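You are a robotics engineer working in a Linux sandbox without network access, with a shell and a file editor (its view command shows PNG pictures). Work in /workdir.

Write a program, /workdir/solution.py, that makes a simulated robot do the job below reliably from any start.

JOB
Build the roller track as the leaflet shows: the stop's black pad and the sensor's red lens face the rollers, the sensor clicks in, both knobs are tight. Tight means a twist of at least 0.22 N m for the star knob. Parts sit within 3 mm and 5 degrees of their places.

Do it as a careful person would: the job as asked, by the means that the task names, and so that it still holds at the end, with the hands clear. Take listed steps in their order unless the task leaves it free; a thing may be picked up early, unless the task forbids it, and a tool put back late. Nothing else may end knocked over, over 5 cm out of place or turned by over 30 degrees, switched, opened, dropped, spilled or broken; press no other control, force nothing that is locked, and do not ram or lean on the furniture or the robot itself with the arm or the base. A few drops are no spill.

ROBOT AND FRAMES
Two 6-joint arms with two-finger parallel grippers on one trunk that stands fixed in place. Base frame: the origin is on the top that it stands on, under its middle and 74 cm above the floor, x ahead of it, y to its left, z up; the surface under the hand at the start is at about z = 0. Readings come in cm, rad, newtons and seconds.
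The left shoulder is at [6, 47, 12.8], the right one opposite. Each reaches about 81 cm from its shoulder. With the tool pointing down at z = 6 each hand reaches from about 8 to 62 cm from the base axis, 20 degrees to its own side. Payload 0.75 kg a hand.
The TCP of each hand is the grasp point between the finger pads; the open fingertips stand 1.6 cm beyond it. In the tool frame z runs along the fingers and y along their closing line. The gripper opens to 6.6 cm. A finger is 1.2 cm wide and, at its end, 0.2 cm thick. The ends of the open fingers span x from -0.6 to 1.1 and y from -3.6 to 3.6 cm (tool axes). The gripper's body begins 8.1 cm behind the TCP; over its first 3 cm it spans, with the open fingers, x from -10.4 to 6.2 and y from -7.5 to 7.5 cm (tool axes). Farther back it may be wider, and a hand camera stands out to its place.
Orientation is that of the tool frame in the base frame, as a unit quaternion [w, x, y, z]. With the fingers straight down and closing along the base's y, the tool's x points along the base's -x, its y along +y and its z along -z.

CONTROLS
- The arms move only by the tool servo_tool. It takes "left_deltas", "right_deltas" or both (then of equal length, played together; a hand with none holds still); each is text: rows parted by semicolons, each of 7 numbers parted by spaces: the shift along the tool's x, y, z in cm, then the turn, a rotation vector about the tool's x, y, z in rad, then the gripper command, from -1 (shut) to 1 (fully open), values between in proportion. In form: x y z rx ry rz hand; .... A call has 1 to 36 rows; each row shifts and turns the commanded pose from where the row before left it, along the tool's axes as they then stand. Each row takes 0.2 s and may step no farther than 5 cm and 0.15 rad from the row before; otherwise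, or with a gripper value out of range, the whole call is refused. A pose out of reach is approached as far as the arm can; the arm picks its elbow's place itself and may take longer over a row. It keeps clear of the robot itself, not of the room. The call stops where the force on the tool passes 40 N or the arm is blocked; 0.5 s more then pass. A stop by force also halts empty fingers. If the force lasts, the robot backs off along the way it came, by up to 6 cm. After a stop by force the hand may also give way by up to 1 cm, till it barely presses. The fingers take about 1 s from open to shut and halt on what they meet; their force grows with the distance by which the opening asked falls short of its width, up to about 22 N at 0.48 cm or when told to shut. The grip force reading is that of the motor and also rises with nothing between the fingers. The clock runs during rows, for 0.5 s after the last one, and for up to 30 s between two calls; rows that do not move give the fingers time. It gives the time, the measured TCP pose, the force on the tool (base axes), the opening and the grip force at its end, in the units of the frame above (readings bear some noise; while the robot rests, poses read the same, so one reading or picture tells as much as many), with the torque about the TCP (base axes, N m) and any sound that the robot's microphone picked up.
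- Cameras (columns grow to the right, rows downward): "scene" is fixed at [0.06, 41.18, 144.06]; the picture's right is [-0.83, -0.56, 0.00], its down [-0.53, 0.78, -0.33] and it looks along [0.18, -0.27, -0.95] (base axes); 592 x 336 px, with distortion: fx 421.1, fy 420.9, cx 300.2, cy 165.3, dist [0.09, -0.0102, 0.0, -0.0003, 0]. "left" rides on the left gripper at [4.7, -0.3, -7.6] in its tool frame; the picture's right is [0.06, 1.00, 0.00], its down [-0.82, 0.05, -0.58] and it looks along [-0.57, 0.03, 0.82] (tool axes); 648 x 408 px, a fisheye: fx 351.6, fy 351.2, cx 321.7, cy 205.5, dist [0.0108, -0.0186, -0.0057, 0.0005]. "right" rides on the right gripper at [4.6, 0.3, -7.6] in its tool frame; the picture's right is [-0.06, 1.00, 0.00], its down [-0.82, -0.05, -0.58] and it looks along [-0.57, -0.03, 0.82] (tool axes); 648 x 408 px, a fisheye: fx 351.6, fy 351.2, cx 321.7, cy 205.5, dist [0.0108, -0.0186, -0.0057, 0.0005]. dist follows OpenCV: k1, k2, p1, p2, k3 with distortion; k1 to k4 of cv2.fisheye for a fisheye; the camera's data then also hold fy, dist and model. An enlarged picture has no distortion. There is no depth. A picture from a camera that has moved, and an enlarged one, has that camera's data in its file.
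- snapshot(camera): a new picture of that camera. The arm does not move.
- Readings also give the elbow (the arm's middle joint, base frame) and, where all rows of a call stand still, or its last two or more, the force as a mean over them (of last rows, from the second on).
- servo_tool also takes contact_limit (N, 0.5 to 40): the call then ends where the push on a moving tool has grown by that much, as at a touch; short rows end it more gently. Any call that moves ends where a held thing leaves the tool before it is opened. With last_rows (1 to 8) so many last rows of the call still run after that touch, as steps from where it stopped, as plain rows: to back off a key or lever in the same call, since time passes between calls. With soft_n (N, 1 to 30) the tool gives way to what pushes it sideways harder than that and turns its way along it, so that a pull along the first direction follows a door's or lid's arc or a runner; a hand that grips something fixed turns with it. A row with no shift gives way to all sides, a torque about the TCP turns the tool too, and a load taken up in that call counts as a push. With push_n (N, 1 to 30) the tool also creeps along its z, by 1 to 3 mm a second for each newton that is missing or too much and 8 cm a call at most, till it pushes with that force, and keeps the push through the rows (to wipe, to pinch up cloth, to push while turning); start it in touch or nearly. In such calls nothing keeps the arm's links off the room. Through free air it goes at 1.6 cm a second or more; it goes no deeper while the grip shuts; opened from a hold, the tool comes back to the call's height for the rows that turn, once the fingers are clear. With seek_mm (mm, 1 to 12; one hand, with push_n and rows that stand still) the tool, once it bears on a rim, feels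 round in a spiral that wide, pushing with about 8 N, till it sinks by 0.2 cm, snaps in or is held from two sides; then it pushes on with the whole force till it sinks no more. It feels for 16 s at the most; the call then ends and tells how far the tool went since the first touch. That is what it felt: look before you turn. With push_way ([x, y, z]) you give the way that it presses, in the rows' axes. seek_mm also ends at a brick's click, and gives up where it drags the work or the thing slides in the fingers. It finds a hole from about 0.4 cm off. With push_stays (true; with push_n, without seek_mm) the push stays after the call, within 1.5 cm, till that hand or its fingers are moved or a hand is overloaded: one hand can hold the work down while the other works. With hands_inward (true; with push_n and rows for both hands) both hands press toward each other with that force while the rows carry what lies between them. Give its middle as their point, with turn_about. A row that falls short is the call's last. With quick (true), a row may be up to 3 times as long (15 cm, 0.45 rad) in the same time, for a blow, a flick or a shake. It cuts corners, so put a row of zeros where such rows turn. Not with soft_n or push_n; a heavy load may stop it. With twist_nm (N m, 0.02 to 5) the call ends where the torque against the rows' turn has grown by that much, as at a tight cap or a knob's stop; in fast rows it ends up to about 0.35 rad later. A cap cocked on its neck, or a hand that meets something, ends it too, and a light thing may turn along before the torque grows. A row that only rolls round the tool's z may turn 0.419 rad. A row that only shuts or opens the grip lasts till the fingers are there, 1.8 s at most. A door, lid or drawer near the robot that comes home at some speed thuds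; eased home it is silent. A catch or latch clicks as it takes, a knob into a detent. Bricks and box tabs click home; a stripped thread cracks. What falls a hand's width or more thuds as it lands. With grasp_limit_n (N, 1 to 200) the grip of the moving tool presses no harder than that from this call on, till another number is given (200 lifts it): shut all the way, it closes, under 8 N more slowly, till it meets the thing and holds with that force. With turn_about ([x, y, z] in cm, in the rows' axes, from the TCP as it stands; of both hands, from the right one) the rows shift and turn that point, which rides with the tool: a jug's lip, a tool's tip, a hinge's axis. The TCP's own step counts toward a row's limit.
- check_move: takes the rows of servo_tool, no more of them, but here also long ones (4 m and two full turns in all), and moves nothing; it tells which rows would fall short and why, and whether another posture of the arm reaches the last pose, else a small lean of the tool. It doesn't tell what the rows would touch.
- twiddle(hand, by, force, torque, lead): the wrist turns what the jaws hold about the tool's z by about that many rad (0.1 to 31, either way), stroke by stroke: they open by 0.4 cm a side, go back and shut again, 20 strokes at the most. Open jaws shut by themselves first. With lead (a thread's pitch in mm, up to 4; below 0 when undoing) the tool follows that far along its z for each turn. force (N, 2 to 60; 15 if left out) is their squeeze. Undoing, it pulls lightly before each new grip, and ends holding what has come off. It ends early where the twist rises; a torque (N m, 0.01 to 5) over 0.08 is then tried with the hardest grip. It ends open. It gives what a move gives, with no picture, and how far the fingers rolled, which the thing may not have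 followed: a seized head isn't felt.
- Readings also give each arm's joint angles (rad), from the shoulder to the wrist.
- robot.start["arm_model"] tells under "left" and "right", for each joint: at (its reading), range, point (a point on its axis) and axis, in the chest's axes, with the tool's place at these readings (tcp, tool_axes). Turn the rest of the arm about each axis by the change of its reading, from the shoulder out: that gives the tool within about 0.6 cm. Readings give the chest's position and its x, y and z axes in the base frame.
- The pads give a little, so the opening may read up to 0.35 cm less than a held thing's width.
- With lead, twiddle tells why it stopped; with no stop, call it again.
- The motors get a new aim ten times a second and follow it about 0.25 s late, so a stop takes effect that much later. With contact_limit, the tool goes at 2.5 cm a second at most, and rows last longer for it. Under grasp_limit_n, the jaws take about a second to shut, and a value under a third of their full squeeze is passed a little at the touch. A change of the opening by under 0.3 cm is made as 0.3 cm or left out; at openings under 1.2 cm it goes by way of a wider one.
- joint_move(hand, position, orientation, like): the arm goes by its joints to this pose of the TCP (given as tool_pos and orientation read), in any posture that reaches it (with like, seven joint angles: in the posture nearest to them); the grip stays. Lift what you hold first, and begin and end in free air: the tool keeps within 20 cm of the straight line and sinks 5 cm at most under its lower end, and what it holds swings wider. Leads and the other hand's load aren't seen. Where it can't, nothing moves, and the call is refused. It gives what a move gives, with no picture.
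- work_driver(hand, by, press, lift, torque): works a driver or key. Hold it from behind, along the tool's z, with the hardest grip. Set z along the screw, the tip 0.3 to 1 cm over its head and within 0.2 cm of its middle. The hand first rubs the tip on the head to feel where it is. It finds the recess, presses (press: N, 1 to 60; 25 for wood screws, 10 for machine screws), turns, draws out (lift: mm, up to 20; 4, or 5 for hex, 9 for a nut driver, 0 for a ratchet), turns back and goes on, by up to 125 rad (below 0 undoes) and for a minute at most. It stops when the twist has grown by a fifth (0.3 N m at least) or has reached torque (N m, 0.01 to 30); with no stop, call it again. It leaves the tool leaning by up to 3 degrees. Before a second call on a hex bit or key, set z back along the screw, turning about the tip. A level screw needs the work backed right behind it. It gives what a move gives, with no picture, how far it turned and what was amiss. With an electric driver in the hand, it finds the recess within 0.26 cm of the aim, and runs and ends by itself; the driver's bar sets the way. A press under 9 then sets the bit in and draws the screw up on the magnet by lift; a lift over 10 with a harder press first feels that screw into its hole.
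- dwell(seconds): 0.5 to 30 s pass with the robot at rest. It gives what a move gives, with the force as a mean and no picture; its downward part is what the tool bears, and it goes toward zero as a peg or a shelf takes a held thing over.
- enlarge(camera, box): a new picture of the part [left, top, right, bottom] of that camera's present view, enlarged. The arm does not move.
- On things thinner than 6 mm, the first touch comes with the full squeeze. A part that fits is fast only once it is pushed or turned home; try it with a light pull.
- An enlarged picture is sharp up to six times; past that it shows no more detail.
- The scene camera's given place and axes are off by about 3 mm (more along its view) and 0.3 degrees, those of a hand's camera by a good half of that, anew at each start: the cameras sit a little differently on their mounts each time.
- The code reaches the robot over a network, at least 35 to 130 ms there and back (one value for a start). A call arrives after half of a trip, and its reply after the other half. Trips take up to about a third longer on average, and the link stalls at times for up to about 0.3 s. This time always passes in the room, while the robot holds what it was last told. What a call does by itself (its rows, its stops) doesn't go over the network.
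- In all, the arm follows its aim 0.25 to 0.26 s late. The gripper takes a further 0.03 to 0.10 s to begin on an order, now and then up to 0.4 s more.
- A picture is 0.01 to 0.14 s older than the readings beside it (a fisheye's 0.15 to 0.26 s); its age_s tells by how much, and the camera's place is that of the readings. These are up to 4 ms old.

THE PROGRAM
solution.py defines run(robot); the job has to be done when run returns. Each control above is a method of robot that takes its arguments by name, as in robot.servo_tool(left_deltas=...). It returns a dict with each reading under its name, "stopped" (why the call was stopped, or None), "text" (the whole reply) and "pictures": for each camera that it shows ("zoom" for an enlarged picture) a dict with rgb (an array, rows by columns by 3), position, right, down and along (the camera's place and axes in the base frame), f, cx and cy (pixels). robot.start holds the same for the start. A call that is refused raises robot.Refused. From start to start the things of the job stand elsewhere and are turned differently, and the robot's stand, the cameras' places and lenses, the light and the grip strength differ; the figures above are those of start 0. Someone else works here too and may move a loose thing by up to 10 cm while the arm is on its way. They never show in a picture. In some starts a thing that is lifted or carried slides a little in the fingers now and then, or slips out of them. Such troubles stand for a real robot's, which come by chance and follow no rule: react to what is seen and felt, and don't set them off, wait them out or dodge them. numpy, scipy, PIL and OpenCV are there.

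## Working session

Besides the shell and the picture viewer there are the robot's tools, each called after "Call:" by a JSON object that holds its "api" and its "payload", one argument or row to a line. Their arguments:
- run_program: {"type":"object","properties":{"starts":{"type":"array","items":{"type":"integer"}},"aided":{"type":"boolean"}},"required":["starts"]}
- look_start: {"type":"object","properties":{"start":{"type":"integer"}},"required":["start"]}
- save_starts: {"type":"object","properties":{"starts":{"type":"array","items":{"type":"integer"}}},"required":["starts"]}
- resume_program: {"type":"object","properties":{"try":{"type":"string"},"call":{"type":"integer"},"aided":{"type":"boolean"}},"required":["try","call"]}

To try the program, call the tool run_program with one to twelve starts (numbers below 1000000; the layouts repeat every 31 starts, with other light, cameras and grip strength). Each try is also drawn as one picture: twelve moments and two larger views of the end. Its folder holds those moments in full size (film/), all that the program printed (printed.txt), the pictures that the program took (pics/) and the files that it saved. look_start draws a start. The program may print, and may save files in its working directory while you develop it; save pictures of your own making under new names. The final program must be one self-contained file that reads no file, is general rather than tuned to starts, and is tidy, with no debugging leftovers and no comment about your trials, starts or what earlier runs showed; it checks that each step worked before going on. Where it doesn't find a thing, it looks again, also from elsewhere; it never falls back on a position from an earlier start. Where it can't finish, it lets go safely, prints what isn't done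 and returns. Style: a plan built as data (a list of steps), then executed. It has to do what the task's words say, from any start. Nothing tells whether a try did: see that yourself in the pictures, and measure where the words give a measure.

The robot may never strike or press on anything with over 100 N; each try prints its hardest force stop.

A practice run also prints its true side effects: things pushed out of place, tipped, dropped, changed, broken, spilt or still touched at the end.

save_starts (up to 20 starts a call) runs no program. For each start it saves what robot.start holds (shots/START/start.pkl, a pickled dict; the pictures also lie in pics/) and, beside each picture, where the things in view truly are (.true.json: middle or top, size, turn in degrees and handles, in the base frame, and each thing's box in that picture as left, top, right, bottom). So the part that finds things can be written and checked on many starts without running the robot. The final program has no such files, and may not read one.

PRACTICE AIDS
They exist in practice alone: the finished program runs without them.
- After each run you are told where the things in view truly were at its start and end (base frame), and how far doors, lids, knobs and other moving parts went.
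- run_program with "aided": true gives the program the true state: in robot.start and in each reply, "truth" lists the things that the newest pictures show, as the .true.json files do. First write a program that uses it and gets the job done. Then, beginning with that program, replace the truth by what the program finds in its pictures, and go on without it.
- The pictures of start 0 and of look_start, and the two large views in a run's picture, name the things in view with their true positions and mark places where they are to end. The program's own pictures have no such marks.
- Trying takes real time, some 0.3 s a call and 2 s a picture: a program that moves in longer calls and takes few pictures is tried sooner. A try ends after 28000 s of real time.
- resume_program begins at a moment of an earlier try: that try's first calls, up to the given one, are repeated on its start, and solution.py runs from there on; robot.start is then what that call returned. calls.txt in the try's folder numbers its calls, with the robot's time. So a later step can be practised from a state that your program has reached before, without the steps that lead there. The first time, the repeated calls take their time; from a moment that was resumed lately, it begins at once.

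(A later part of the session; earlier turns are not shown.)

```bash
cd /workdir; cat src/c_vision.py src/d_belief.py
```

```text
# --------------------------------------------------------------------------------------
# Pictures, and fitting shapes to the edges in them
# --------------------------------------------------------------------------------------

# The mix of red, green and blue in which a surface is brighter than what is around it.
FEATURES = {"top": (1.0, 0, 0), "wood": (1.0, 0, -0.7), "yellow": (0.5, 0.5, -1.0),
            "red": (1.0, -1.0, 0), "blue": (-0.5, -1.0, 1.5), "dark": (-0.3, -0.7, 0), "black": (0.6, -1.4, 0),
            "paper": (0.5, 0.3, 0.2), "bench": (-1.5, 1.5, 0), "any": (0, 0, 0)}


class View:
    """A picture with the camera that took it, which must not have moved since."""

    def __init__(self, picture, camera):
        self.camera, self.rgb = camera, np.asarray(picture["rgb"])[..., :3]
        self.focus = np.array([picture["f"], picture.get("fy", picture["f"])])
        self.centre = np.array([picture["cx"], picture["cy"]], float)
        self.fisheye = picture.get("model") == "fisheye"
        self.dist = list(picture.get("dist", np.zeros(5)))
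        self.size = np.array(self.rgb.shape[1::-1])
        self.image = cv2.GaussianBlur(self.rgb.astype(np.float32), (0, 0), 0.7)

    def pixels(self, X):
        """Where points given in the camera's axes show in the picture."""
        k = self.dist
        if self.fisheye:
            r = np.hypot(X[..., 0], X[..., 1]) + 1e-9
            t = np.minimum(np.arctan2(r, X[..., 2]), 1.2)
            t2 = t * t
            u = X[..., :2] * (t * (1 + t2 * (k[0] + t2 * (k[1] + t2 * (k[2] + t2 * k[3])))) / r)[..., None]
        else:
            u = X[..., :2] / np.maximum(X[..., 2:], 1e-3)
            r2 = np.minimum((u * u).sum(-1, keepdims=True), 3.0)
            u = u * (1 + r2 * (k[0] + r2 * k[1]))
        return u * self.focus + self.centre

    def inside(self, pixels, margin=3):
        return ((pixels > margin) & (pixels < self.size - 1 - margin)).all(axis=-1)

    def project(self, points):
        """Where points in the room show in the picture."""
        return self.pixels(apply(inverse(self.camera.pose), points))

    def shows(self, points, margin=3):
        return (apply(inverse(self.camera.pose), points)[:, 2] > 1) & self.inside(self.project(points), margin)

    def slopes(self, blur):
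        """How the colours change along the columns and the rows, per width of the blur."""
        soft = cv2.GaussianBlur(self.image, (0, 0), 0.55 * blur)
        return [cv2.Sobel(soft, cv2.CV_32F, *d, borderType=cv2.BORDER_REPLICATE) * (blur / 8) for d in ((1, 0), (0, 1))]

    def colours(self, pixels):
        shape = pixels.shape[:-1]
        grid = pixels.astype(np.float32).reshape(shape[0], -1, 2)
        found = cv2.remap(self.image, grid[..., 0], grid[..., 1], cv2.INTER_LINEAR, borderMode=cv2.BORDER_REPLICATE)
        return found.reshape(shape + (3,))


class Edges:
    """The edge points of a shape that show in a view, and the way across each of them."""

    def __init__(self, view, shape, in_camera, blockers, up, cropped=True):
        eye = inverse(in_camera)[:3, 3]
        sight = unit(eye - shape.at)
        see_a, see_b = (shape.a * sight).sum(1), (shape.b * sight).sum(1)
        rank_a = np.where(see_a > 0.08, shape.a @ up, -9)
        rank_b = np.where(see_b > 0.08, shape.b @ up, -9)
        outline = (see_a > 0) != (see_b > 0)
        first = np.where(outline, see_a > 0, rank_a > rank_b)[:, None]
        face, other = np.where(first, shape.a, shape.b), np.where(first, shape.b, shape.a)
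        level = face @ up > 0.9
        keep = outline | (shape.sharp & level & (np.minimum(see_a, see_b) > 0))
        keep &= (shape.looks != "top") | level
        for looks in ("dark", "black"):
            dark = np.flatnonzero(keep & (shape.looks == looks))
            behind = shape.at[dark] + 0.03 * unit(shape.a + shape.b)[dark] - 6 * sight[dark]
            keep[dark] = outline[dark] & ~shape.blocks(behind, eye, looks)
        X = apply(in_camera, shape.at)
        keep &= (X[:, 2] > 0.3 * np.linalg.norm(X, axis=1)) & (view.inside(view.pixels(X)) | (not cropped))
        index = np.flatnonzero(keep)
        index = index[~shape.blocks(shape.at[index], eye)]
        index = index[~hidden(X[index], np.zeros(3), blockers)]
        looks = np.where(~outline & np.isin(shape.looks, ("yellow", "red", "blue")), "any", shape.looks)
        self.view, self.at, self.looks = view, shape.at[index], looks[index]
        X, R = X[index], in_camera[:3, :3]
        self.pixels = view.pixels(X)
        step = view.pixels(X + 0.01 * shape.along[index] @ R.T) - self.pixels
        self.across = unit(step[:, ::-1] * [1, -1])
        inward = np.where(shape.sharp[index, None], np.cross(face[index], shape.along[index]), -face[index])
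        inward *= np.where(shape.sharp[index], -np.sign((inward * other[index]).sum(1)), 1)[:, None]
        side = ((view.pixels(X + 0.01 * inward @ R.T) - self.pixels) * self.across).sum(1)
        self.across *= (np.sign(side) * np.where(shape.hole[index], -1, 1))[:, None]
        self.share = np.minimum(np.linalg.norm(step, axis=1) * 100 * shape.length[index] / 5, 1.5)
        self.play = np.hypot(1.2, 0.025 * view.focus[0] / np.linalg.norm(X, axis=1))      # pixels that it may be off
        self.mix = np.array([FEATURES[name] for name in self.looks]).reshape(-1, 3)

    def __len__(self):
        return len(self.at)

    def contrast(self, change):
        """How well changes of colour across the edges suit their looks."""
        signed = (change * self.mix[:, None]).sum(-1)
        return np.where((self.looks == "any")[:, None], np.linalg.norm(change, axis=-1) * 0.6, signed)

    def search(self, reach):
        """For each point the nearest clear edge: how far across it lies, and its strength."""
        steps = np.arange(-reach - 2, reach + 2.1, 0.5)
        line = self.view.colours(self.pixels[:, None] + steps[:, None] * self.across[:, None])
        strength = self.contrast((line[:, 4:] - line[:, :-4]) / 2)
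        middle, places = strength[:, 1:-1], steps[3:-3]
        peak = (middle >= strength[:, :-2]) & (middle > strength[:, 2:]) & (middle > 2.5)
        merit = np.where(peak, np.sqrt(np.abs(middle)) * np.exp(-0.5 * (places / reach) ** 2), 0)
        best, each = merit.argmax(1), np.arange(len(self))
        a, b, c = (strength[each, best + k] for k in range(3))
        offset = places[best] + 0.25 * (a - c) / np.minimum(a - 2 * b + c, -1e-6)
        found = merit[each, best] > 0
        return np.where(found, offset, 0), np.where(found, b, 0)


class Fit:
    """Brings the bodies' edges onto those in a view, by moving the bodies and the camera.

    A body is a shape with its pose in the room. The covariance is that of the camera's pose and
    of each body's, all in their own axes. `others` stand still and `riders` move with the camera;
    both only hide what lies behind them.
    """

    def __init__(self, view, camera, bodies, covariance, others=(), riders=()):
        self.view, self.others, self.riders = view, list(others), list(riders)
        self.shapes = [shape for shape, _ in bodies]
        self.start = [camera] + [place for _, place in bodies]
        sizes, ways = np.linalg.eigh(covariance)
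        self.root = (ways * np.sqrt(np.abs(sizes)))[:, sizes > 1e-10]
        self.x = np.zeros(self.root.shape[1])
        self.information = np.eye(len(self.x))

    @property
    def poses(self):
        """The camera's pose, then the bodies'."""
        steps = (self.root @ self.x).reshape(-1, 6)
        return [T @ nudge(step) for T, step in zip(self.start, steps)]

    @property
    def covariance(self):
        return self.root @ np.linalg.solve(self.information, self.root.T)

    def edges(self):
        """Yields each body's edges, and how their pixels move with the unknowns."""
        camera, *places = self.poses
        seen = [(shape, inverse(camera) @ T) for shape, T in list(zip(self.shapes, places)) + self.others] + self.riders
        for k, (shape, T) in enumerate(seen[:len(places)]):
            edges = Edges(self.view, shape, T, seen[:k] + seen[k + 1:], places[k][2, :3])
            if len(edges):
                X = apply(T, edges.at)
                slope = np.stack([(self.view.pixels(X + d) - edges.pixels) * 1e3 for d in np.eye(3) * 1e-3], -1)
                own = slope @ T[:3, :3]
                J = np.dstack([own, np.cross(edges.at[:, None], own)]) @ self.root[6 * k + 6:6 * k + 12]
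                yield k, edges, J - np.dstack([slope, np.cross(X[:, None], slope)]) @ self.root[:6]

    def refine(self, reaches):
        for reach in reaches:
            rows = [(np.einsum("ni,nij->nj", e.across, J), *e.search(reach), e.share) for _, e, J in self.edges()]
            if not rows:
                break
            J, offset, strength, share = map(np.concatenate, zip(*rows))
            base = 0.5 * share * np.minimum(strength / 10, 1)
            step = np.zeros(len(self.x))
            for width in np.geomspace(reach, max(0.8, reach / 5), 5):
                weight = base / (1 + ((offset - J @ step) / width) ** 2) ** 2
                self.information = (J.T * weight) @ J + np.eye(len(step))
                step = np.linalg.solve(self.information, J.T @ (weight * offset) - self.x)
            self.x = self.x + step
        return self.rate()

    def rate(self):
        """Notes for each body how much edge should show, and what share of it does."""
        self.shown, met = np.full(len(self.shapes), 1e-6), np.zeros(len(self.shapes))
        for k, edges, _ in self.edges():
            offset, strength = edges.search(3)
            self.shown[k] += edges.share.sum()
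            met[k] += edges.share @ (np.minimum(strength / 5, 1) * np.exp(-0.5 * (offset / edges.play) ** 2))
        self.match = met / self.shown
        self.score = met.sum() - 0.4 * self.shown.sum() - 0.5 * self.x @ self.x
        return self

    def guesses(self, count):
        """The most promising values of the unknowns, from a grid over their main effects."""
        view, parts = self.view, [(e, J) for _, e, J in self.edges()]
        if not parts:
            return []
        pixels, across, mix, share = (np.concatenate([getattr(e, n) for e, _ in parts])
                                      for n in ("pixels", "across", "mix", "share"))
        J = np.concatenate([J for _, J in parts])
        pick = np.searchsorted(np.cumsum(share), (np.arange(160) + 0.5) / 160 * share.sum())
        pixels, across, mix, J = pixels[pick], across[pick], mix[pick], J[pick]
        _, sizes, ways = np.linalg.svd(J.reshape(-1, J.shape[2]) / np.sqrt(len(J)), full_matrices=False)
        sizes, ways, pitch = sizes[:4], ways[:4], 2.5
        while np.prod(2 * (3 * sizes // pitch) + 1) > 30000:
            pitch *= 1.1
        axes = [np.arange(-n, n + 1) * pitch / (s + 1e-9) for s in sizes for n in [3 * s // pitch]]
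        grid = np.stack(np.meshgrid(*axes), -1).reshape(-1, len(sizes))
        grid = grid[(grid ** 2).sum(1) < 13] @ ways
        slopes = view.slopes(pitch)
        merit = -0.5 * (grid ** 2).sum(1)
        for p, n, m, j in zip(pixels, across, mix, J):
            at = p + grid @ j.T
            col, row = np.clip(at + 0.5, 0, view.size - 1).astype(int).T
            value = edge_strength([s[row, col] for s in slopes], n, m)
            merit += np.where(view.inside(at), np.clip(value / 25, -0.3, 1), 0.15)
        best = []
        while len(best) < count and merit.max() > -np.inf:
            best.append(grid[merit.argmax()])
            merit[np.linalg.norm((grid - best[-1]) @ ways.T * sizes, axis=1) < 2.2 * pitch] = -np.inf
        return [self.x + step for step in best if np.linalg.norm(step @ ways.T * sizes) > 2]

    def solve(self, count=3):
        tries = []
        for x in [self.x] + self.guesses(count):
            self.x = x
            tries.append((self.refine((7, 5, 3)).score, self.x))
        self.x = max(tries, key=lambda t: t[0])[1]
        return self.refine((4, 2.5, 2.5))


def edge_strength(slopes, across, mix):
    """How clearly the slopes of colour show an edge with that way across it and that mix."""
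    change, aside = (slopes[0] * a + slopes[1] * b for a, b in (across, (across[1], -across[0])))
    if np.any(mix):
        return change @ mix - 0.7 * np.abs(aside @ mix)
    return 0.4 * (np.linalg.norm(change, axis=-1) - np.linalg.norm(aside, axis=-1))


def likeness(colours, bench, tint):
    """How well colours suit a tint, from 0 to 1."""
    ratio = np.log((colours + 10) / (bench + 10))
    hue = np.hypot(ratio[..., 0] - ratio[..., 1] - tint[0], ratio[..., 2] - ratio[..., 1] - tint[1])
    return np.exp(-0.5 * (hue / (0.05 + 0.35 * np.hypot(*tint[:2]))) ** 2 - 0.5 * ((ratio[..., 1] - tint[2]) / 0.45) ** 2)


class Sweep:
    """Searches a stretch of the bench, in one view, for the edges and the colour of a kind."""

    def __init__(self, view, low, high, blockers):
        self.view, self.in_room, self.eye, self.blockers = view, inverse(view.camera.pose), view.camera.pose[:3, 3], blockers
        self.low, self.high = np.array(low, float), np.array(high, float)
        self.middle = np.r_[(self.low + self.high) / 2, 0]

    def layer(self, height, pitch, pad):
        """The pixels of a level grid, and which of them are in view."""
        xs, ys = (np.arange(a - pad * pitch, b + (pad + 0.5) * pitch, pitch) for a, b in zip(self.low, self.high))
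        points = np.stack(np.meshgrid(xs, ys, [height], indexing="ij"), -1)[:, :, 0]
        X = apply(self.in_room, points)
        pixels, coarse = self.view.pixels(X).astype(np.float32), points[1::3, 1::3]
        covered = hidden(coarse.reshape(-1, 3), self.eye, self.blockers).reshape(coarse.shape[:2])
        covered = cv2.resize(covered.astype(np.uint8), (len(ys), len(xs)), interpolation=cv2.INTER_NEAREST)
        return pixels, self.view.inside(pixels) & (X[..., 2] > 1) & (covered == 0)

    def samples(self, kind, placing):
        """The points by which a placing is rated, with what is looked for there and its weight."""
        edges = Edges(self.view, kind.shape, self.in_room @ shifted(placing, self.middle), [], placing[2, :3], cropped=False)
        pick = np.searchsorted(np.cumsum(edges.share), (np.arange(80) + 0.5) / 80 * edges.share.sum()) if len(edges) else []
        points = apply(placing, edges.at)
        x, y = (((self.view.pixels(apply(self.in_room, points + self.middle + d)) - edges.pixels) * edges.across).sum(1)
                for d in np.eye(3)[:2] * 0.01)
        for k in pick:
            yield points[k], (edges.looks[k], round(np.arctan2(y[k], x[k]) * 8 / np.pi) % 16 * np.pi / 8), 0.65 / 80
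        for point in apply(placing, kind.core) if kind.tint else ():
            yield point, None, 0.35 / len(kind.core)

    def best(self, kind, placings, count):
        """The best poses, each with its merit, from shifting the placings over the stretch."""
        pitch = 0.3 if kind.shape.radius < 5 else 0.5
        pad = int((np.linalg.norm(kind.shape.at, axis=1).max() + 3) / pitch)
        slopes = self.view.slopes(max(1.0, pitch * self.view.focus[0] / np.linalg.norm(self.middle - self.eye)))
        layer = functools.cache(lambda height: self.layer(height, pitch, pad))
        pixels, shown = layer(0)
        if shown.sum() < 100:
            return []
        bench = np.median(self.view.colours(pixels)[shown], axis=0)

        @functools.cache
        def texture(height):
            pixels = layer(height)[0]
            return [cv2.remap(s, pixels, None, cv2.INTER_LINEAR) for s in slopes], np.gradient(pixels, axis=(0, 1))

        @functools.cache
        def rating(height, sought):
            pixels, shown = layer(height)
            if sought is None:
                value = likeness(self.view.colours(pixels), bench, kind.tint)
            else:
                (looks, way), (local, (by_x, by_y)) = sought, texture(height)
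                along = unit(float(np.sin(way)) * by_x - float(np.cos(way)) * by_y)
                value = edge_strength(local, (along[..., 1:], -along[..., :1]), np.float32(FEATURES[looks]))
                value = np.maximum(value / (np.abs(value) + 4), -0.2)
            return (100 * np.where(shown, value, 0.15)).astype(np.int8)

        rows, cols = np.subtract(shown.shape, 2 * pad)
        top, choice = np.full((rows, cols), -1, np.float32), np.zeros((rows, cols), int)
        for k, placing in enumerate(placings):
            total = np.zeros_like(top)
            for (x, y, z), sought, weight in self.samples(kind, placing):
                i, j = pad + round(x / pitch), pad + round(y / pitch)
                total += rating(round(z / 0.6) * 0.6, sought)[i:i + rows, j:j + cols] * np.float32(weight / 100)
            choice[total > top], top = k, np.maximum(top, total)
        found = []
        for _ in range(count):
            i, j = np.unravel_index(top.argmax(), top.shape)
            found.append((top[i, j], shifted(placings[choice[i, j]], np.r_[self.low + pitch * np.array([i, j]), 0])))
            cv2.circle(top, (int(j), int(i)), int((2 + kind.shape.radius / 4) / pitch), -1.0, -1)
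        return found


# --------------------------------------------------------------------------------------
# What is believed about where things are, and how surely
# --------------------------------------------------------------------------------------

class Setback(Exception):
    """Something did not go as planned; the step may be tried again."""


class Belief:
    """A Kalman filter over the errors of the arms, the cameras and the things, six numbers each."""

    def __init__(self):
        self.covariance, self.entries = np.zeros((0, 0)), []

    def add(self, owner, name, spread=np.zeros(6)):
        """Takes on the owner's attribute of that name: a pose, or six plain numbers."""
        span = slice(len(self.covariance), len(self.covariance) + 6)
        self.covariance = block_diag(self.covariance, np.diag(np.square(spread)))
        self.entries.append((owner, name))
        return span

    def rows(self, span):
        return np.eye(len(self.covariance))[span]

    def fade(self, span, keep, added):
        self.covariance[span] *= keep
        self.covariance[:, span] *= keep
        self.covariance[span, span] += added

    def absorb(self, fit, slopes):
        gain = self.covariance @ slopes.T @ (fit.root / (fit.root ** 2).sum(0))
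        self.covariance -= gain @ (np.eye(len(fit.x)) - np.linalg.inv(fit.information)) @ gain.T
        for (owner, name), step in zip(self.entries, (gain @ fit.x).reshape(-1, 6)):
            value = getattr(owner, name)
            if value is not None:
                setattr(owner, name, value @ nudge(step) if value.ndim == 2 else value + step)

    def save(self):
        return self.covariance.copy(), [getattr(*entry) for entry in self.entries]

    def restore(self, saved):
        self.covariance = saved[0].copy()
        for entry, value in zip(self.entries, saved[1]):
            setattr(*entry, value)


class Thing:
    """A thing with its pose: in the room, or on a base (a hand or another thing) that carries it."""

    def __init__(self, belief, kind):
        self.belief, self.kind, self.base, self.local = belief, kind, None, None
        self.span = belief.add(self, "local")
        self.last = None                        # where it was when it got lost
        self.fallen = []                        # the way it came to rest after that
        self.fitted, self.tries = False, 0
        self.failed = []                        # the arms and grasps that did not get hold of it
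        self.turned, self.arm = 0.0, None       # how far a knob is screwed on, and by which arm

    @property
    def found(self):
        return self.local is not None and (self.base is None or self.base.found)

    @property
    def pose(self):
        return self.base.pose @ self.local if self.base else self.local

    @property
    def body(self):
        return self.kind.shape, self.pose

    @property
    def centre(self):
        return apply(self.pose, self.kind.shape.centre)

    def slopes(self):
        """How the error of its pose depends on the belief's unknowns."""
        own = self.belief.rows(self.span)
        return own + adjoint(inverse(self.local)) @ self.base.slopes() if self.base else own

    def put(self, place, spread, base=None):
        """Takes the thing to be at a new place, which is given in the base's axes."""
        self.base, self.local = base, place
        self.belief.fade(self.span, 0, 0)
        self.loosen(spread)

    def loosen(self, spread):
        """Adds doubt: shifts along the base's axes and turns about them."""
        ways = np.kron(np.eye(2), self.local[:3, :3].T) * spread
        if self.kind in ROLLERS:
            ways[4] = 0
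        self.belief.fade(self.span, 1, ways @ ways.T)

    def turn(self, mix_up):
        """Takes the thing to lie the other way round."""
        self.local, covariance, carry = self.local @ mix_up, self.belief.covariance, adjoint(inverse(mix_up))
        covariance[self.span] = carry @ covariance[self.span]
        covariance[:, self.span] = covariance[:, self.span] @ carry.T

    def level(self, rest):
        """Its pose, if it lay exactly as the resting pose has it, shifted and turned about the vertical."""
        stand = self.local @ inverse(rest)
        return flat(*stand[:2, 3], heading(stand)) @ rest

    def lose(self):
        self.base = self.local = None


def on_bench(shift, degrees):
    """The doubt about a thing that lies flat."""
    return np.array([shift, shift, 0.01, 0.001, 0.001, degrees * DEG])


class Camera(Thing):
    """The scene camera, or the one on an arm; that one learns how it sits from the fingers in its picture."""

    def __init__(self, belief, name, picture, arm=None):
        super().__init__(belief, None)
        self.name, self.lens = name, View(picture, self)
        if arm:
            spread = block_diag(np.diag(np.r_[np.full(3, 0.15), np.full(3, 0.003)] ** 2), np.zeros((12, 12)))
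            fit = Fit(self.lens, MOUNTS[name], fingers(arm.gap), spread).solve()
            self.put(fit.poses[0], np.r_[0.03, 0.02, 0.04, np.full(3, 0.1 * DEG)], arm)
            belief.fade(self.span, 1, fit.covariance[:6, :6])
        else:
            axes = Rotation.from_matrix(np.array([picture["right"], picture["down"], picture["along"]]).T).as_matrix()
            self.put(pose(picture["position"], axes), np.r_[0.4, 0.4, 0.7, np.full(3, 0.35 * DEG)])

    @property
    def riders(self):
        return [(shape, inverse(self.local) @ T) for shape, T in fingers(self.base.gap)] if self.base else []
```

```bash
cd /workdir; cat src/e_arm.py src/g_planner.py
```

```text
# --------------------------------------------------------------------------------------
# The arms
# --------------------------------------------------------------------------------------

SIDES = {"left": 1, "right": -1}
LOWEST = np.array([-1.2, -0.6, 0.3, -2.0, 0.3, -2.9])       # the joints' range that is used
HIGHEST = np.array([1.75, 1.19, 2.75, 2.0, 2.12, 2.9])
STRETCH = 60.25                                             # from the shoulder to the wrist, at most
BEND = np.r_[np.full(3, 0.06), np.full(3, 0.12 * DEG)]      # what the joints' offsets leave unexplained
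STIFFNESS = 100.0 * np.array([80, 330, 200, 33, 100, 8])    # of the joints, in N cm for each rad
DOWN = np.diag([-1.0, 1.0, -1.0])


def shoulder(side):
    return np.array([6, 47 * side, 12.8])


def links(side, q):
    """The poses of the upper arm, the forearm and the tool."""
    upper = pose(shoulder(side), rot_z(-side * q[0]) @ rot_y(q[1]))
    fore = upper @ pose((6, 0, 30), rot_y(q[2]))
    return upper, fore, fore @ pose((0, 0, 30), rot_z(-side * q[3]) @ rot_y(q[4]) @ rot_z(-side * q[5])) @ pose((0, 0, 20))


def forward(side, q):
    return links(side, q)[2]


def jacobian(side, q):
    T = forward(side, q)
    return np.array([difference(T, forward(side, q + d)) * 1e4 for d in np.eye(6) * 1e-4]).T


def wrist(side, T):
    """Where the wrist is, seen from the shoulder, for one or many poses of the tool."""
    return T[..., :3, 3] - 20 * T[..., :3, 2] - shoulder(side)


def joints(side, T):
    """The joint angles for one or many poses of the tool; out of reach, the elbow is straight."""
    w, upper, kink = wrist(side, T), np.hypot(6, 30), np.arctan2(6, 30)
    bend = np.arccos(np.clip(((w ** 2).sum(-1) - upper ** 2 - 900) / (60 * upper), -1, 1))
    swing = np.arctan2(w[..., 1], w[..., 0])
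    lean = (np.arctan2(np.hypot(w[..., 0], w[..., 1]), w[..., 2])
            - np.arctan2(30 * np.sin(bend), upper + 30 * np.cos(bend)) - kink)
    (s, c), (sp, cp) = ((np.sin(a), np.cos(a)) for a in (swing, lean + bend + kink))
    M = np.stack([c * cp, s * cp, -sp, -s, c, 0 * c, c * sp, s * sp, cp], -1).reshape(T.shape[:-2] + (3, 3)) @ T[..., :3, :3]
    return np.stack([-side * swing, lean, bend + kink, -side * np.arctan2(M[..., 1, 2], M[..., 0, 2]),
                     np.arccos(np.clip(M[..., 2, 2], -1, 1)), -side * np.arctan2(M[..., 2, 1], -M[..., 2, 0])], -1)


def text(rows):
    return ";".join(" ".join(f"{value:.5f}" for value in row) for row in rows)


class Arm:
    """An arm with its hand and camera. Poses and joint angles are true ones unless called read."""

    found = True

    def __init__(self, name, belief, call, start):
        self.name, self.side, self.belief, self.call = name, SIDES[name], belief, call
        self.offsets, self.bend = np.zeros(6), np.zeros(6)
        self.offset_span = belief.add(self, "offsets", np.array([1.8, 0.9, 0.9, 3.2, 3.2, 3.2]) * DEG)
        self.bend_span = belief.add(self, "bend", BEND)
        # A joint comes to rest short of its command by its sag, and by its friction in the way it moved.
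        self.sag = np.array([0.04, -0.57, 0.2, 0.07, -0.15, -0.22]) * DEG
        self.friction = np.array([0.3, 0.83, 0.25, 0.17, 0.15, 0.37]) * DEG
        self.read, self.held, self.grasp, self.opening = None, None, None, WIDE
        self.update(start)
        self.aim, self.aim_known = self.read, False
        self.camera = Camera(belief, name, start["pictures"][name], self)

    def update(self, reply):
        """Takes in new readings."""
        q = np.delete(reply[self.name + "_joint angles"], 2)
        miss = np.array(reply[self.name + "_tool_pos"]) - forward(self.side, q)[:3, 3]
        q += np.linalg.pinv(forward(self.side, q)[:3, :3] @ jacobian(self.side, q)[:3], 0.05) @ miss
        if self.read is not None:
            keep = np.exp(-np.linalg.norm(q - self.read) / 1.5)
            self.belief.fade(self.bend_span, keep, np.diag((1 - keep ** 2) * BEND ** 2))
            self.bend = self.bend * keep
        self.read, self.gap = q, reply[self.name + "_finger_gap"]
        self.force, self.torque = (np.array(reply[self.name + key]) for key in ("_wrist_force", "_ft_torque"))

    # What follows from the readings

    @property
    def q(self):
        return self.read + self.offsets

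    @property
    def pose(self):
        return forward(self.side, self.q) @ nudge(self.bend)

    def slopes(self):
        return jacobian(self.side, self.q) @ self.belief.rows(self.offset_span) + self.belief.rows(self.bend_span)

    def joints(self, tools):
        return joints(self.side, tools @ inverse(nudge(self.bend)))

    def bodies(self):
        upper, fore, tool = links(self.side, self.q)
        return ([(LINK, upper), (LINK, upper @ pose((5, 0, 0))), (LINK, fore), (HAND, tool)]
                + [(shape, tool @ T) for shape, T in fingers(self.gap)])

    def balls(self, tools):
        """The middles of balls that cover the elbow and the forearm, for many poses of the tool."""
        q = self.joints(tools)
        out = np.c_[np.cos(q[:, 0]), -self.side * np.sin(q[:, 0]), np.zeros(len(q))]
        s, c = np.sin(q[:, 1:2]), np.cos(q[:, 1:2])
        back, elbow = ((29 * s + x * c) * out + (29 * c - x * s) * UP for x in (0, 6))
        forearm = [elbow + share * (wrist(self.side, tools) - elbow) for share in (0, 0.2, 0.4, 0.6, 0.8)]
        return shoulder(self.side) + np.stack([back] + forearm, 1)

    def strain(self, tools):
        """How awkward poses of the tool are; infinite where the arm does not get there."""
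        q, stretch = self.joints(tools), np.linalg.norm(wrist(self.side, tools), axis=-1)
        read, tilt = q - self.offsets, np.arccos(np.clip(-tools[..., 2, 2], -1, 1))
        cost = ((tilt / 0.35) ** 2 + (np.maximum(stretch - 56.5, 0) / 2) ** 2 + (q[..., 3] / 0.7) ** 2
                + (np.maximum(np.abs(read[..., 5]) - 2.2, 0) / 0.4) ** 2 + (np.maximum(read[..., 4] - 1.9, 0) / 0.15) ** 2
                + (np.minimum(q[..., 1], 0) / 0.2) ** 2 + (np.minimum(read[..., 4] - 0.7, 0) / 0.15) ** 2)
        return np.where((read > LOWEST).all(-1) & (read < HIGHEST).all(-1) & (stretch < STRETCH), cost, np.inf)

    def within_reach(self, tool, stretch=STRETCH - 0.2):
        """The pose, drawn level toward the shoulder as far as the arm needs it."""
        w = wrist(self.side, tool)
        excess = np.hypot(*w[:2]) - np.sqrt(max(stretch ** 2 - w[2] ** 2, 100))
        return shifted(tool, -max(excess, 0) * unit(w * [1, 1, 0]))

    # Moving

    def servo(self, rows, **options):
        reply = self.call("servo_tool", **{self.name + "_deltas": text(rows)}, **options)
        reply["cut short"] = reply["stopped"] or "out of reach" in reply["text"] and "out of reach"
        if reply["cut short"] or "push_n" in options:
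            # After a stop, or a motion that the robot steered by itself, the command can only be guessed.
            self.aim, self.aim_known = self.read + self.sag, False
        return reply

    def command(self, aims, **options):
        """Commands one set of read joint angles after another: in one row each, where that is not too long."""
        rows = []
        for a, b in zip([self.aim] + aims, aims):
            lengths = np.linalg.norm(difference(forward(self.side, a), forward(self.side, b)).reshape(2, 3), axis=1)
            count = int((lengths / (4.5, 0.145 if np.abs(b - a)[:5].max() > 1e-9 else 0.4)).max()) + 1
            rows += list(np.linspace(a, b, count + 1)[1:])
        for start in range(0, len(rows), 36):
            tools = [forward(self.side, q) for q in [self.aim] + rows[start:start + 36]]
            reply = self.servo([np.r_[difference(A, B), self.grip] for A, B in zip(tools, tools[1:])], **options)
            if reply["cut short"]:
                break
            self.aim = rows[start:start + 36][-1]
        return reply

    def feel_for_hole(self, force, width):
        """Pushes straight down and feels round in a spiral so many mm wide."""
        way = (-self.pose[2, :3]).round(4).tolist()
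        self.servo([np.r_[np.zeros(6), self.grip]] * 2, push_n=force, push_way=way, seek_mm=width)

    def bear_down(self, force, aside):
        """Adds about so much to the fingertips' push and shifts them aside.

        The joints' give is allowed for, so that the push goes straight down.
        """
        push, J = -force * self.pose[2, :3], jacobian(self.side, self.read)
        step = J.T @ np.r_[push, np.cross((0, 0, TIP), push)] / STIFFNESS
        step += np.linalg.solve(J, np.r_[aside @ self.pose[:3, :3], 0, 0, 0])
        return self.command([self.aim + share * step for share in (0.5, 1, 1)])

    def take_aim(self):
        """Gives the arm its present pose as a command, so that what it aims at is known again."""
        tool = forward(self.side, self.read)
        self.aim, self.aim_known = self.read, True
        with contextlib.suppress(Setback):
            self.call("joint_move", hand=self.name, position=tool[:3, 3].tolist(), like=np.insert(self.read, 2, 0).tolist(),
                      orientation=np.roll(Rotation.from_matrix(tool[:3, :3]).as_quat(), 1).tolist())

    @property
    def grip(self):
        return 2 * self.opening / WIDE - 1

    def set_opening(self, opening):
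        if opening != self.opening:
            self.opening = opening
            self.servo([np.r_[np.zeros(6), self.grip]] * 2)

    def follow(self, path, free=True, **options):
        """Moves through joint angles, with the commands ahead of them by each joint's lag.

        In free air, what the joints then lack refines their lags, and a stop is a setback.
        """
        DEV.slip(self, path, free)  #D
        slack, last, way, run, aims = self.aim - self.read, self.read, np.zeros(6), np.zeros(6), []
        for q in np.array(path) - self.offsets:
            step = q - last
            run, way = np.where(step * way > 0, run, 0) + np.abs(step), np.where(step != 0, np.sign(step), way)
            slack = slack + np.minimum(np.abs(step) / (0.04 * DEG), 1) * (self.sag + way * self.friction - slack)
            aims.append(q + slack)
            last = q
        reply = self.command(aims, **options)
        DEV.moved(self, last, way, run, free, reply)  #D
        if self.held and self.gap < 0.5:
            raise Setback(f"the {self.held.kind.name} has slipped out")
        if free and reply["cut short"]:
            raise Setback(f"the {self.name} arm was stopped: {reply['cut short']}")
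        if free and self.aim_known:
            lack = np.clip(last - self.read, -0.6 * DEG, 0.6 * DEG) * (run > 0.1 * DEG)
            self.sag = self.sag + 0.45 * lack
            self.friction = np.maximum(self.friction + 0.12 * way * lack, 0)
        return reply

    def leg(self, start, goal):
        """Joint angles from one pose to another: along a straight line if that is short, else by the joints."""
        way, a, b = difference(start, goal), self.joints(start), self.joints(goal)
        shares = np.linspace(0, 1, int(np.abs((b - a) * (40, 40, 30, 15, 15, 10)).max()) + 5)
        if np.linalg.norm(way[:3]) < 20 and np.abs(b - a)[3:].max() < 0.6:
            return self.joints(np.array([start @ nudge(way * share) for share in shares]))
        return a + np.outer(shares, b - a)

    def swing(self, legs):
        """Moves along the legs, gently off and on in each."""
        path = []
        for leg in legs:
            tools = [forward(self.side, q) for q in leg]
            steps = np.array([difference(A, B) for A, B in zip(tools, tools[1:])]).reshape(-1, 2, 3)
            gone = np.r_[0, np.cumsum((np.linalg.norm(steps, axis=2) / (3.2, 0.11)).max(axis=1) + 1e-6)]
            pieces = int(1.5 * gone[-1] / 32) + 1
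            for k in range(pieces):
                marks = gone[-1] * (k + eased(int(1.5 * gone[-1] / pieces) + 3)) / pieces
                if len(path) + len(marks) > 36:
                    self.follow(path)
                    path = []
                path += list(np.array([np.interp(marks, gone, angles) for angles in leg.T]).T)
        self.follow(path)

    def line(self, tool, step=0.8, free=True):
        """Moves straight, by about `step` a row."""
        start = self.pose
        way = difference(start, tool)
        count = min(int(max(np.linalg.norm(way[:3]) / step, np.linalg.norm(way[3:]) / 0.04)) + 2, 36)
        return self.follow([self.joints(start @ nudge(way * share)) for share in eased(count)], free)

    def roll(self, angle, step=0.14, **options):
        """Turns the hand about its axis, and returns how far it got; whatever push there is stays."""
        start, angles = self.q, np.linspace(0, angle, int(abs(angle) / step) + 2)[1:]
        self.follow(start - np.outer(angles, np.eye(6)[5] * self.side), free=False, **options)
        return self.side * (start - self.q)[5]

    def settle(self, tool, points, tolerance, tries=6):
        """Corrects the pose till the points, given in the tool's axes, are where they belong."""
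        def miss(T):
            return np.linalg.norm((apply(T, points) - apply(tool, points)) * (1, 1, 0.4), axis=1).max()

        choices = np.array(list(itertools.product((0, 1), repeat=6)))[1:]
        for _ in range(tries):
            if miss(self.pose) < tolerance:
                break
            lack = self.joints(tool) - self.q
            targets = self.q + choices * lack
            merits = [miss(forward(self.side, q) @ nudge(self.bend)) for q in targets] + 0.012 * choices.sum(1)
            target = targets[merits.argmin()]
            self.follow(list(np.linspace(self.q, target, int(np.abs(target - self.q).sum() / 0.08) + 2)[1:]) + [target])
        DEV.log("settled %.2f" % miss(self.pose))  #D


def eased(count):
    shares = np.arange(1, count + 1) / count
    return shares ** 2 * (3 - 2 * shares)


# --------------------------------------------------------------------------------------
# Choosing the hand, the grasp, and where to set a part down if it has to be taken anew
# --------------------------------------------------------------------------------------

SLACK = 1.5         # how much wider than a part the fingers open around it
REGRASP = 9.0       # the cost of setting a part down and taking it again


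class Transfer:
    """One carry of a part: by which arm, in which grasp, from what opening, and to which pose (None for its seat).

    Where that pose is in the air, `then` is the carry by which the other arm takes over.
    """

    def __init__(self, arm, grasp, slack, spot, then=None):
        self.arm, self.grasp, self.opening, self.spot, self.then = arm, grasp, min(grasp.width + slack, WIDE), spot, then


def free_places(bodies, apart):
    """Points on the bench, so far apart, that have room around them."""
    places, chosen = box(np.arange(11, 62, 1.0), np.arange(-48, 49, 1.0), (0.6,)), []
    room = distance(places, bodies)
    while room.max() > 3.2:
        chosen.append(places[room.argmax()] * (1, 1, 0))
        room[np.linalg.norm(places - chosen[-1], axis=1) < apart] = 0
    return chosen


def free_spots(cell, thing):
    """Poses in which the thing could rest on the bench, and a cost for how cramped each is."""
    kind, others = thing.kind, cell.obstacles([thing])[1:] + [(BENCH_FRONT, pose())]
    chosen = free_places(others, 4 if kind.shape.radius < 5 else 2)
    spots = np.array([shifted(kind.stands + all_ways(thing.fallen, 30), place) for place in chosen]).reshape(-1, 4, 4)
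    room = distance(apply(spots, kind.skin[:16 if kind.shape.radius < 5 else 50]), others, 5).min(axis=1)
    return spots[room > 1.5], 6 / room[room > 1.5]


def plan_transfer(cell, thing, seat):
    """The first carry of the cheapest chain of carries that brings the thing to its seat, if there is one."""
    kind, holder = thing.kind, thing.base if thing.base in cell.arms else None
    goals = np.array([cell.frame.pose @ seat.pose @ twin for twin in kind.twins])
    options = [(arm, grasp) for arm in cell.arms for grasp in kind.grasps]
    if holder:
        options.append((holder, Grasp(inverse(thing.local), holder.gap, 0, holder.grasp.askew)))

    def cheapest(spots, cramped, most, slack=SLACK, least=0.08):
        places = np.concatenate([[thing.pose], goals, spots])
        is_goal = (np.arange(len(places)) > 0) & (np.arange(len(places)) <= len(goals))
        lifts = np.where(is_goal, seat.way[0][2, 3] + 0.2, 2.5)[:, None] * UP
        steepest, costs = np.where(is_goal, seat.lean, 60 * DEG), np.full((len(places), len(options)), np.inf)
        for k, (arm, grasp) in enumerate(options):
            fit = (-places[:, 2, :3] @ grasp.pose[:3, 2] > np.cos(steepest)) & ~(is_goal & grasp.askew)
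            costs[fit, k] = np.maximum(*(arm.strain(shifted(places[fit] @ grasp.pose, by)) for by in (0, lifts[fit]))) + grasp.cost
            costs[0, k] += 5 * sum(a is arm and np.abs(g.pose - grasp.pose)[:3, :3].max() < 0.45 for a, g in thing.failed)
        if holder:
            costs[0] = np.inf
            costs[0, -1] = 0
        stay = np.r_[np.inf, np.full(len(goals), np.inf), REGRASP + cramped]
        unchecked = np.isfinite(costs)
        unchecked[0] &= not holder
        while True:
            values = [np.where(is_goal, 0, np.inf)]
            onward = [(costs + values[0][:, None]).min(axis=0)]
            for _ in range(3 if len(spots) else 0):
                values.append(np.where(is_goal, 0, stay + (costs + onward[-1]).min(axis=1)))
                onward.append((costs + values[-1][:, None]).min(axis=0))
            if not (costs[0] + onward[-1]).min() < most:
                return None
            chain, at = [], 0
            while not is_goal[at]:
                k = (costs[at] + onward.pop()).argmin()
                chain += [(at, k), ((costs[:, k] + values.pop()).argmin(), k)]
                at = chain[-1][0]
            for k in {k for at, k in chain if unchecked[at, k]}:
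                (arm, grasp), index = options[k], np.flatnonzero(unchecked[:, k])
                for back in (0, 2.5):
                    tools = places[index] @ grasp.pose @ pose((0, 0, -back))
                    room = cell.clearance(arm, tools, grasp.width + slack, [thing], loaded=False, far=6.5)
                    clear = room > np.where((index == 0) | (grasp not in kind.grasps), least, 0.08)
                    costs[index[~clear], k], index = np.inf, index[clear]
                unchecked[:, k] = False
            if all(np.isfinite(costs[link]) for link in chain):
                at, k = chain[1]
                DEV.log("plan", kind.name, [(options[k][0].name, int(k), "%.0f" % costs[at, k], places[at][:2, 3].round().tolist()) for at, k in chain])  #D
                return Transfer(*options[k], slack, None if is_goal[at] else places[at])

    transfer = cheapest(np.zeros((0, 4, 4)), np.zeros(0), REGRASP)
    spots = transfer or free_spots(cell, thing)
    # Where the part lies cramped, the fingers open less and may brush its neighbours.
    return transfer or cheapest(*spots, np.inf) or cheapest(*spots, np.inf, 0.6, 0) or cheapest(*spots, np.inf, 0.6, -0.3)


def plan_handover(cell, thing):
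    """The carry that holds a part, which has fallen over, half upright for the other hand to take, if there is one."""
    upright = [g for g in thing.kind.grasps if g.cost == 0 and g.pose[2, 2] < -0.999]
    best, transfer = np.inf, None
    for arm, grasp, slack in itertools.product(cell.arms, thing.kind.passes, (SLACK, 0.6)):
        tools = np.array([thing.pose @ grasp.pose @ pose((0, 0, -back)) for back in (0, 2.5)])
        room = cell.clearance(arm, tools, min(grasp.width + slack, WIDE), [thing], loaded=False).min()
        first = arm.strain(tools).max() + 5 / slack + 5 * thing.failed.count((arm, grasp)) if room > 0 else np.inf
        half_up = pose(rotation=turn(unit(np.cross(grasp.pose[:3, 2], -UP)) * np.pi / 4))
        spots = shifted(all_ways([half_up], 15), (30, 0, 16))
        for second in upright:
            costs = first + arm.strain(spots @ grasp.pose) + cell.other(arm).strain(spots @ second.pose)
            if costs.min() < best:
                best = costs.min()
                transfer = Transfer(arm, grasp, slack, spots[costs.argmin()], Transfer(cell.other(arm), second, SLACK, None))
    return transfer


def way_down(cell, arm):
    """A pose of the tool, leaning as it does now, that has what it holds just over a free part of the bench."""
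    thing, others = arm.held, cell.obstacles()[1:] + [(BENCH_FRONT, pose())]
    points = np.vstack([apply(thing.local, thing.kind.shape.corners), hand_balls(arm.gap + SLACK)[0]])
    level = shifted(arm.pose, -thing.centre)
    level = raised(level, 0.15 - apply(level, points)[:, 2].min())
    tools = np.array([flat(*place[:2], yaw * DEG) @ level for place in free_places(others, 3) for yaw in range(0, 360, 30)])
    room = distance(apply(tools @ thing.local, thing.kind.skin[:30]), others, 5).min(axis=1)
    costs = np.where(room > 1, arm.strain(tools) + 20 / np.maximum(room, 1), np.inf)
    for k in np.argsort(costs)[:min(np.isfinite(costs).sum(), 300)]:
        if cell.clearance(arm, [raised(tools[k], 1.2)], arm.gap + SLACK)[0] > 0.08:
            return tools[k]
    raise Setback(f"there is no place to set down the {thing.kind.name}")
```

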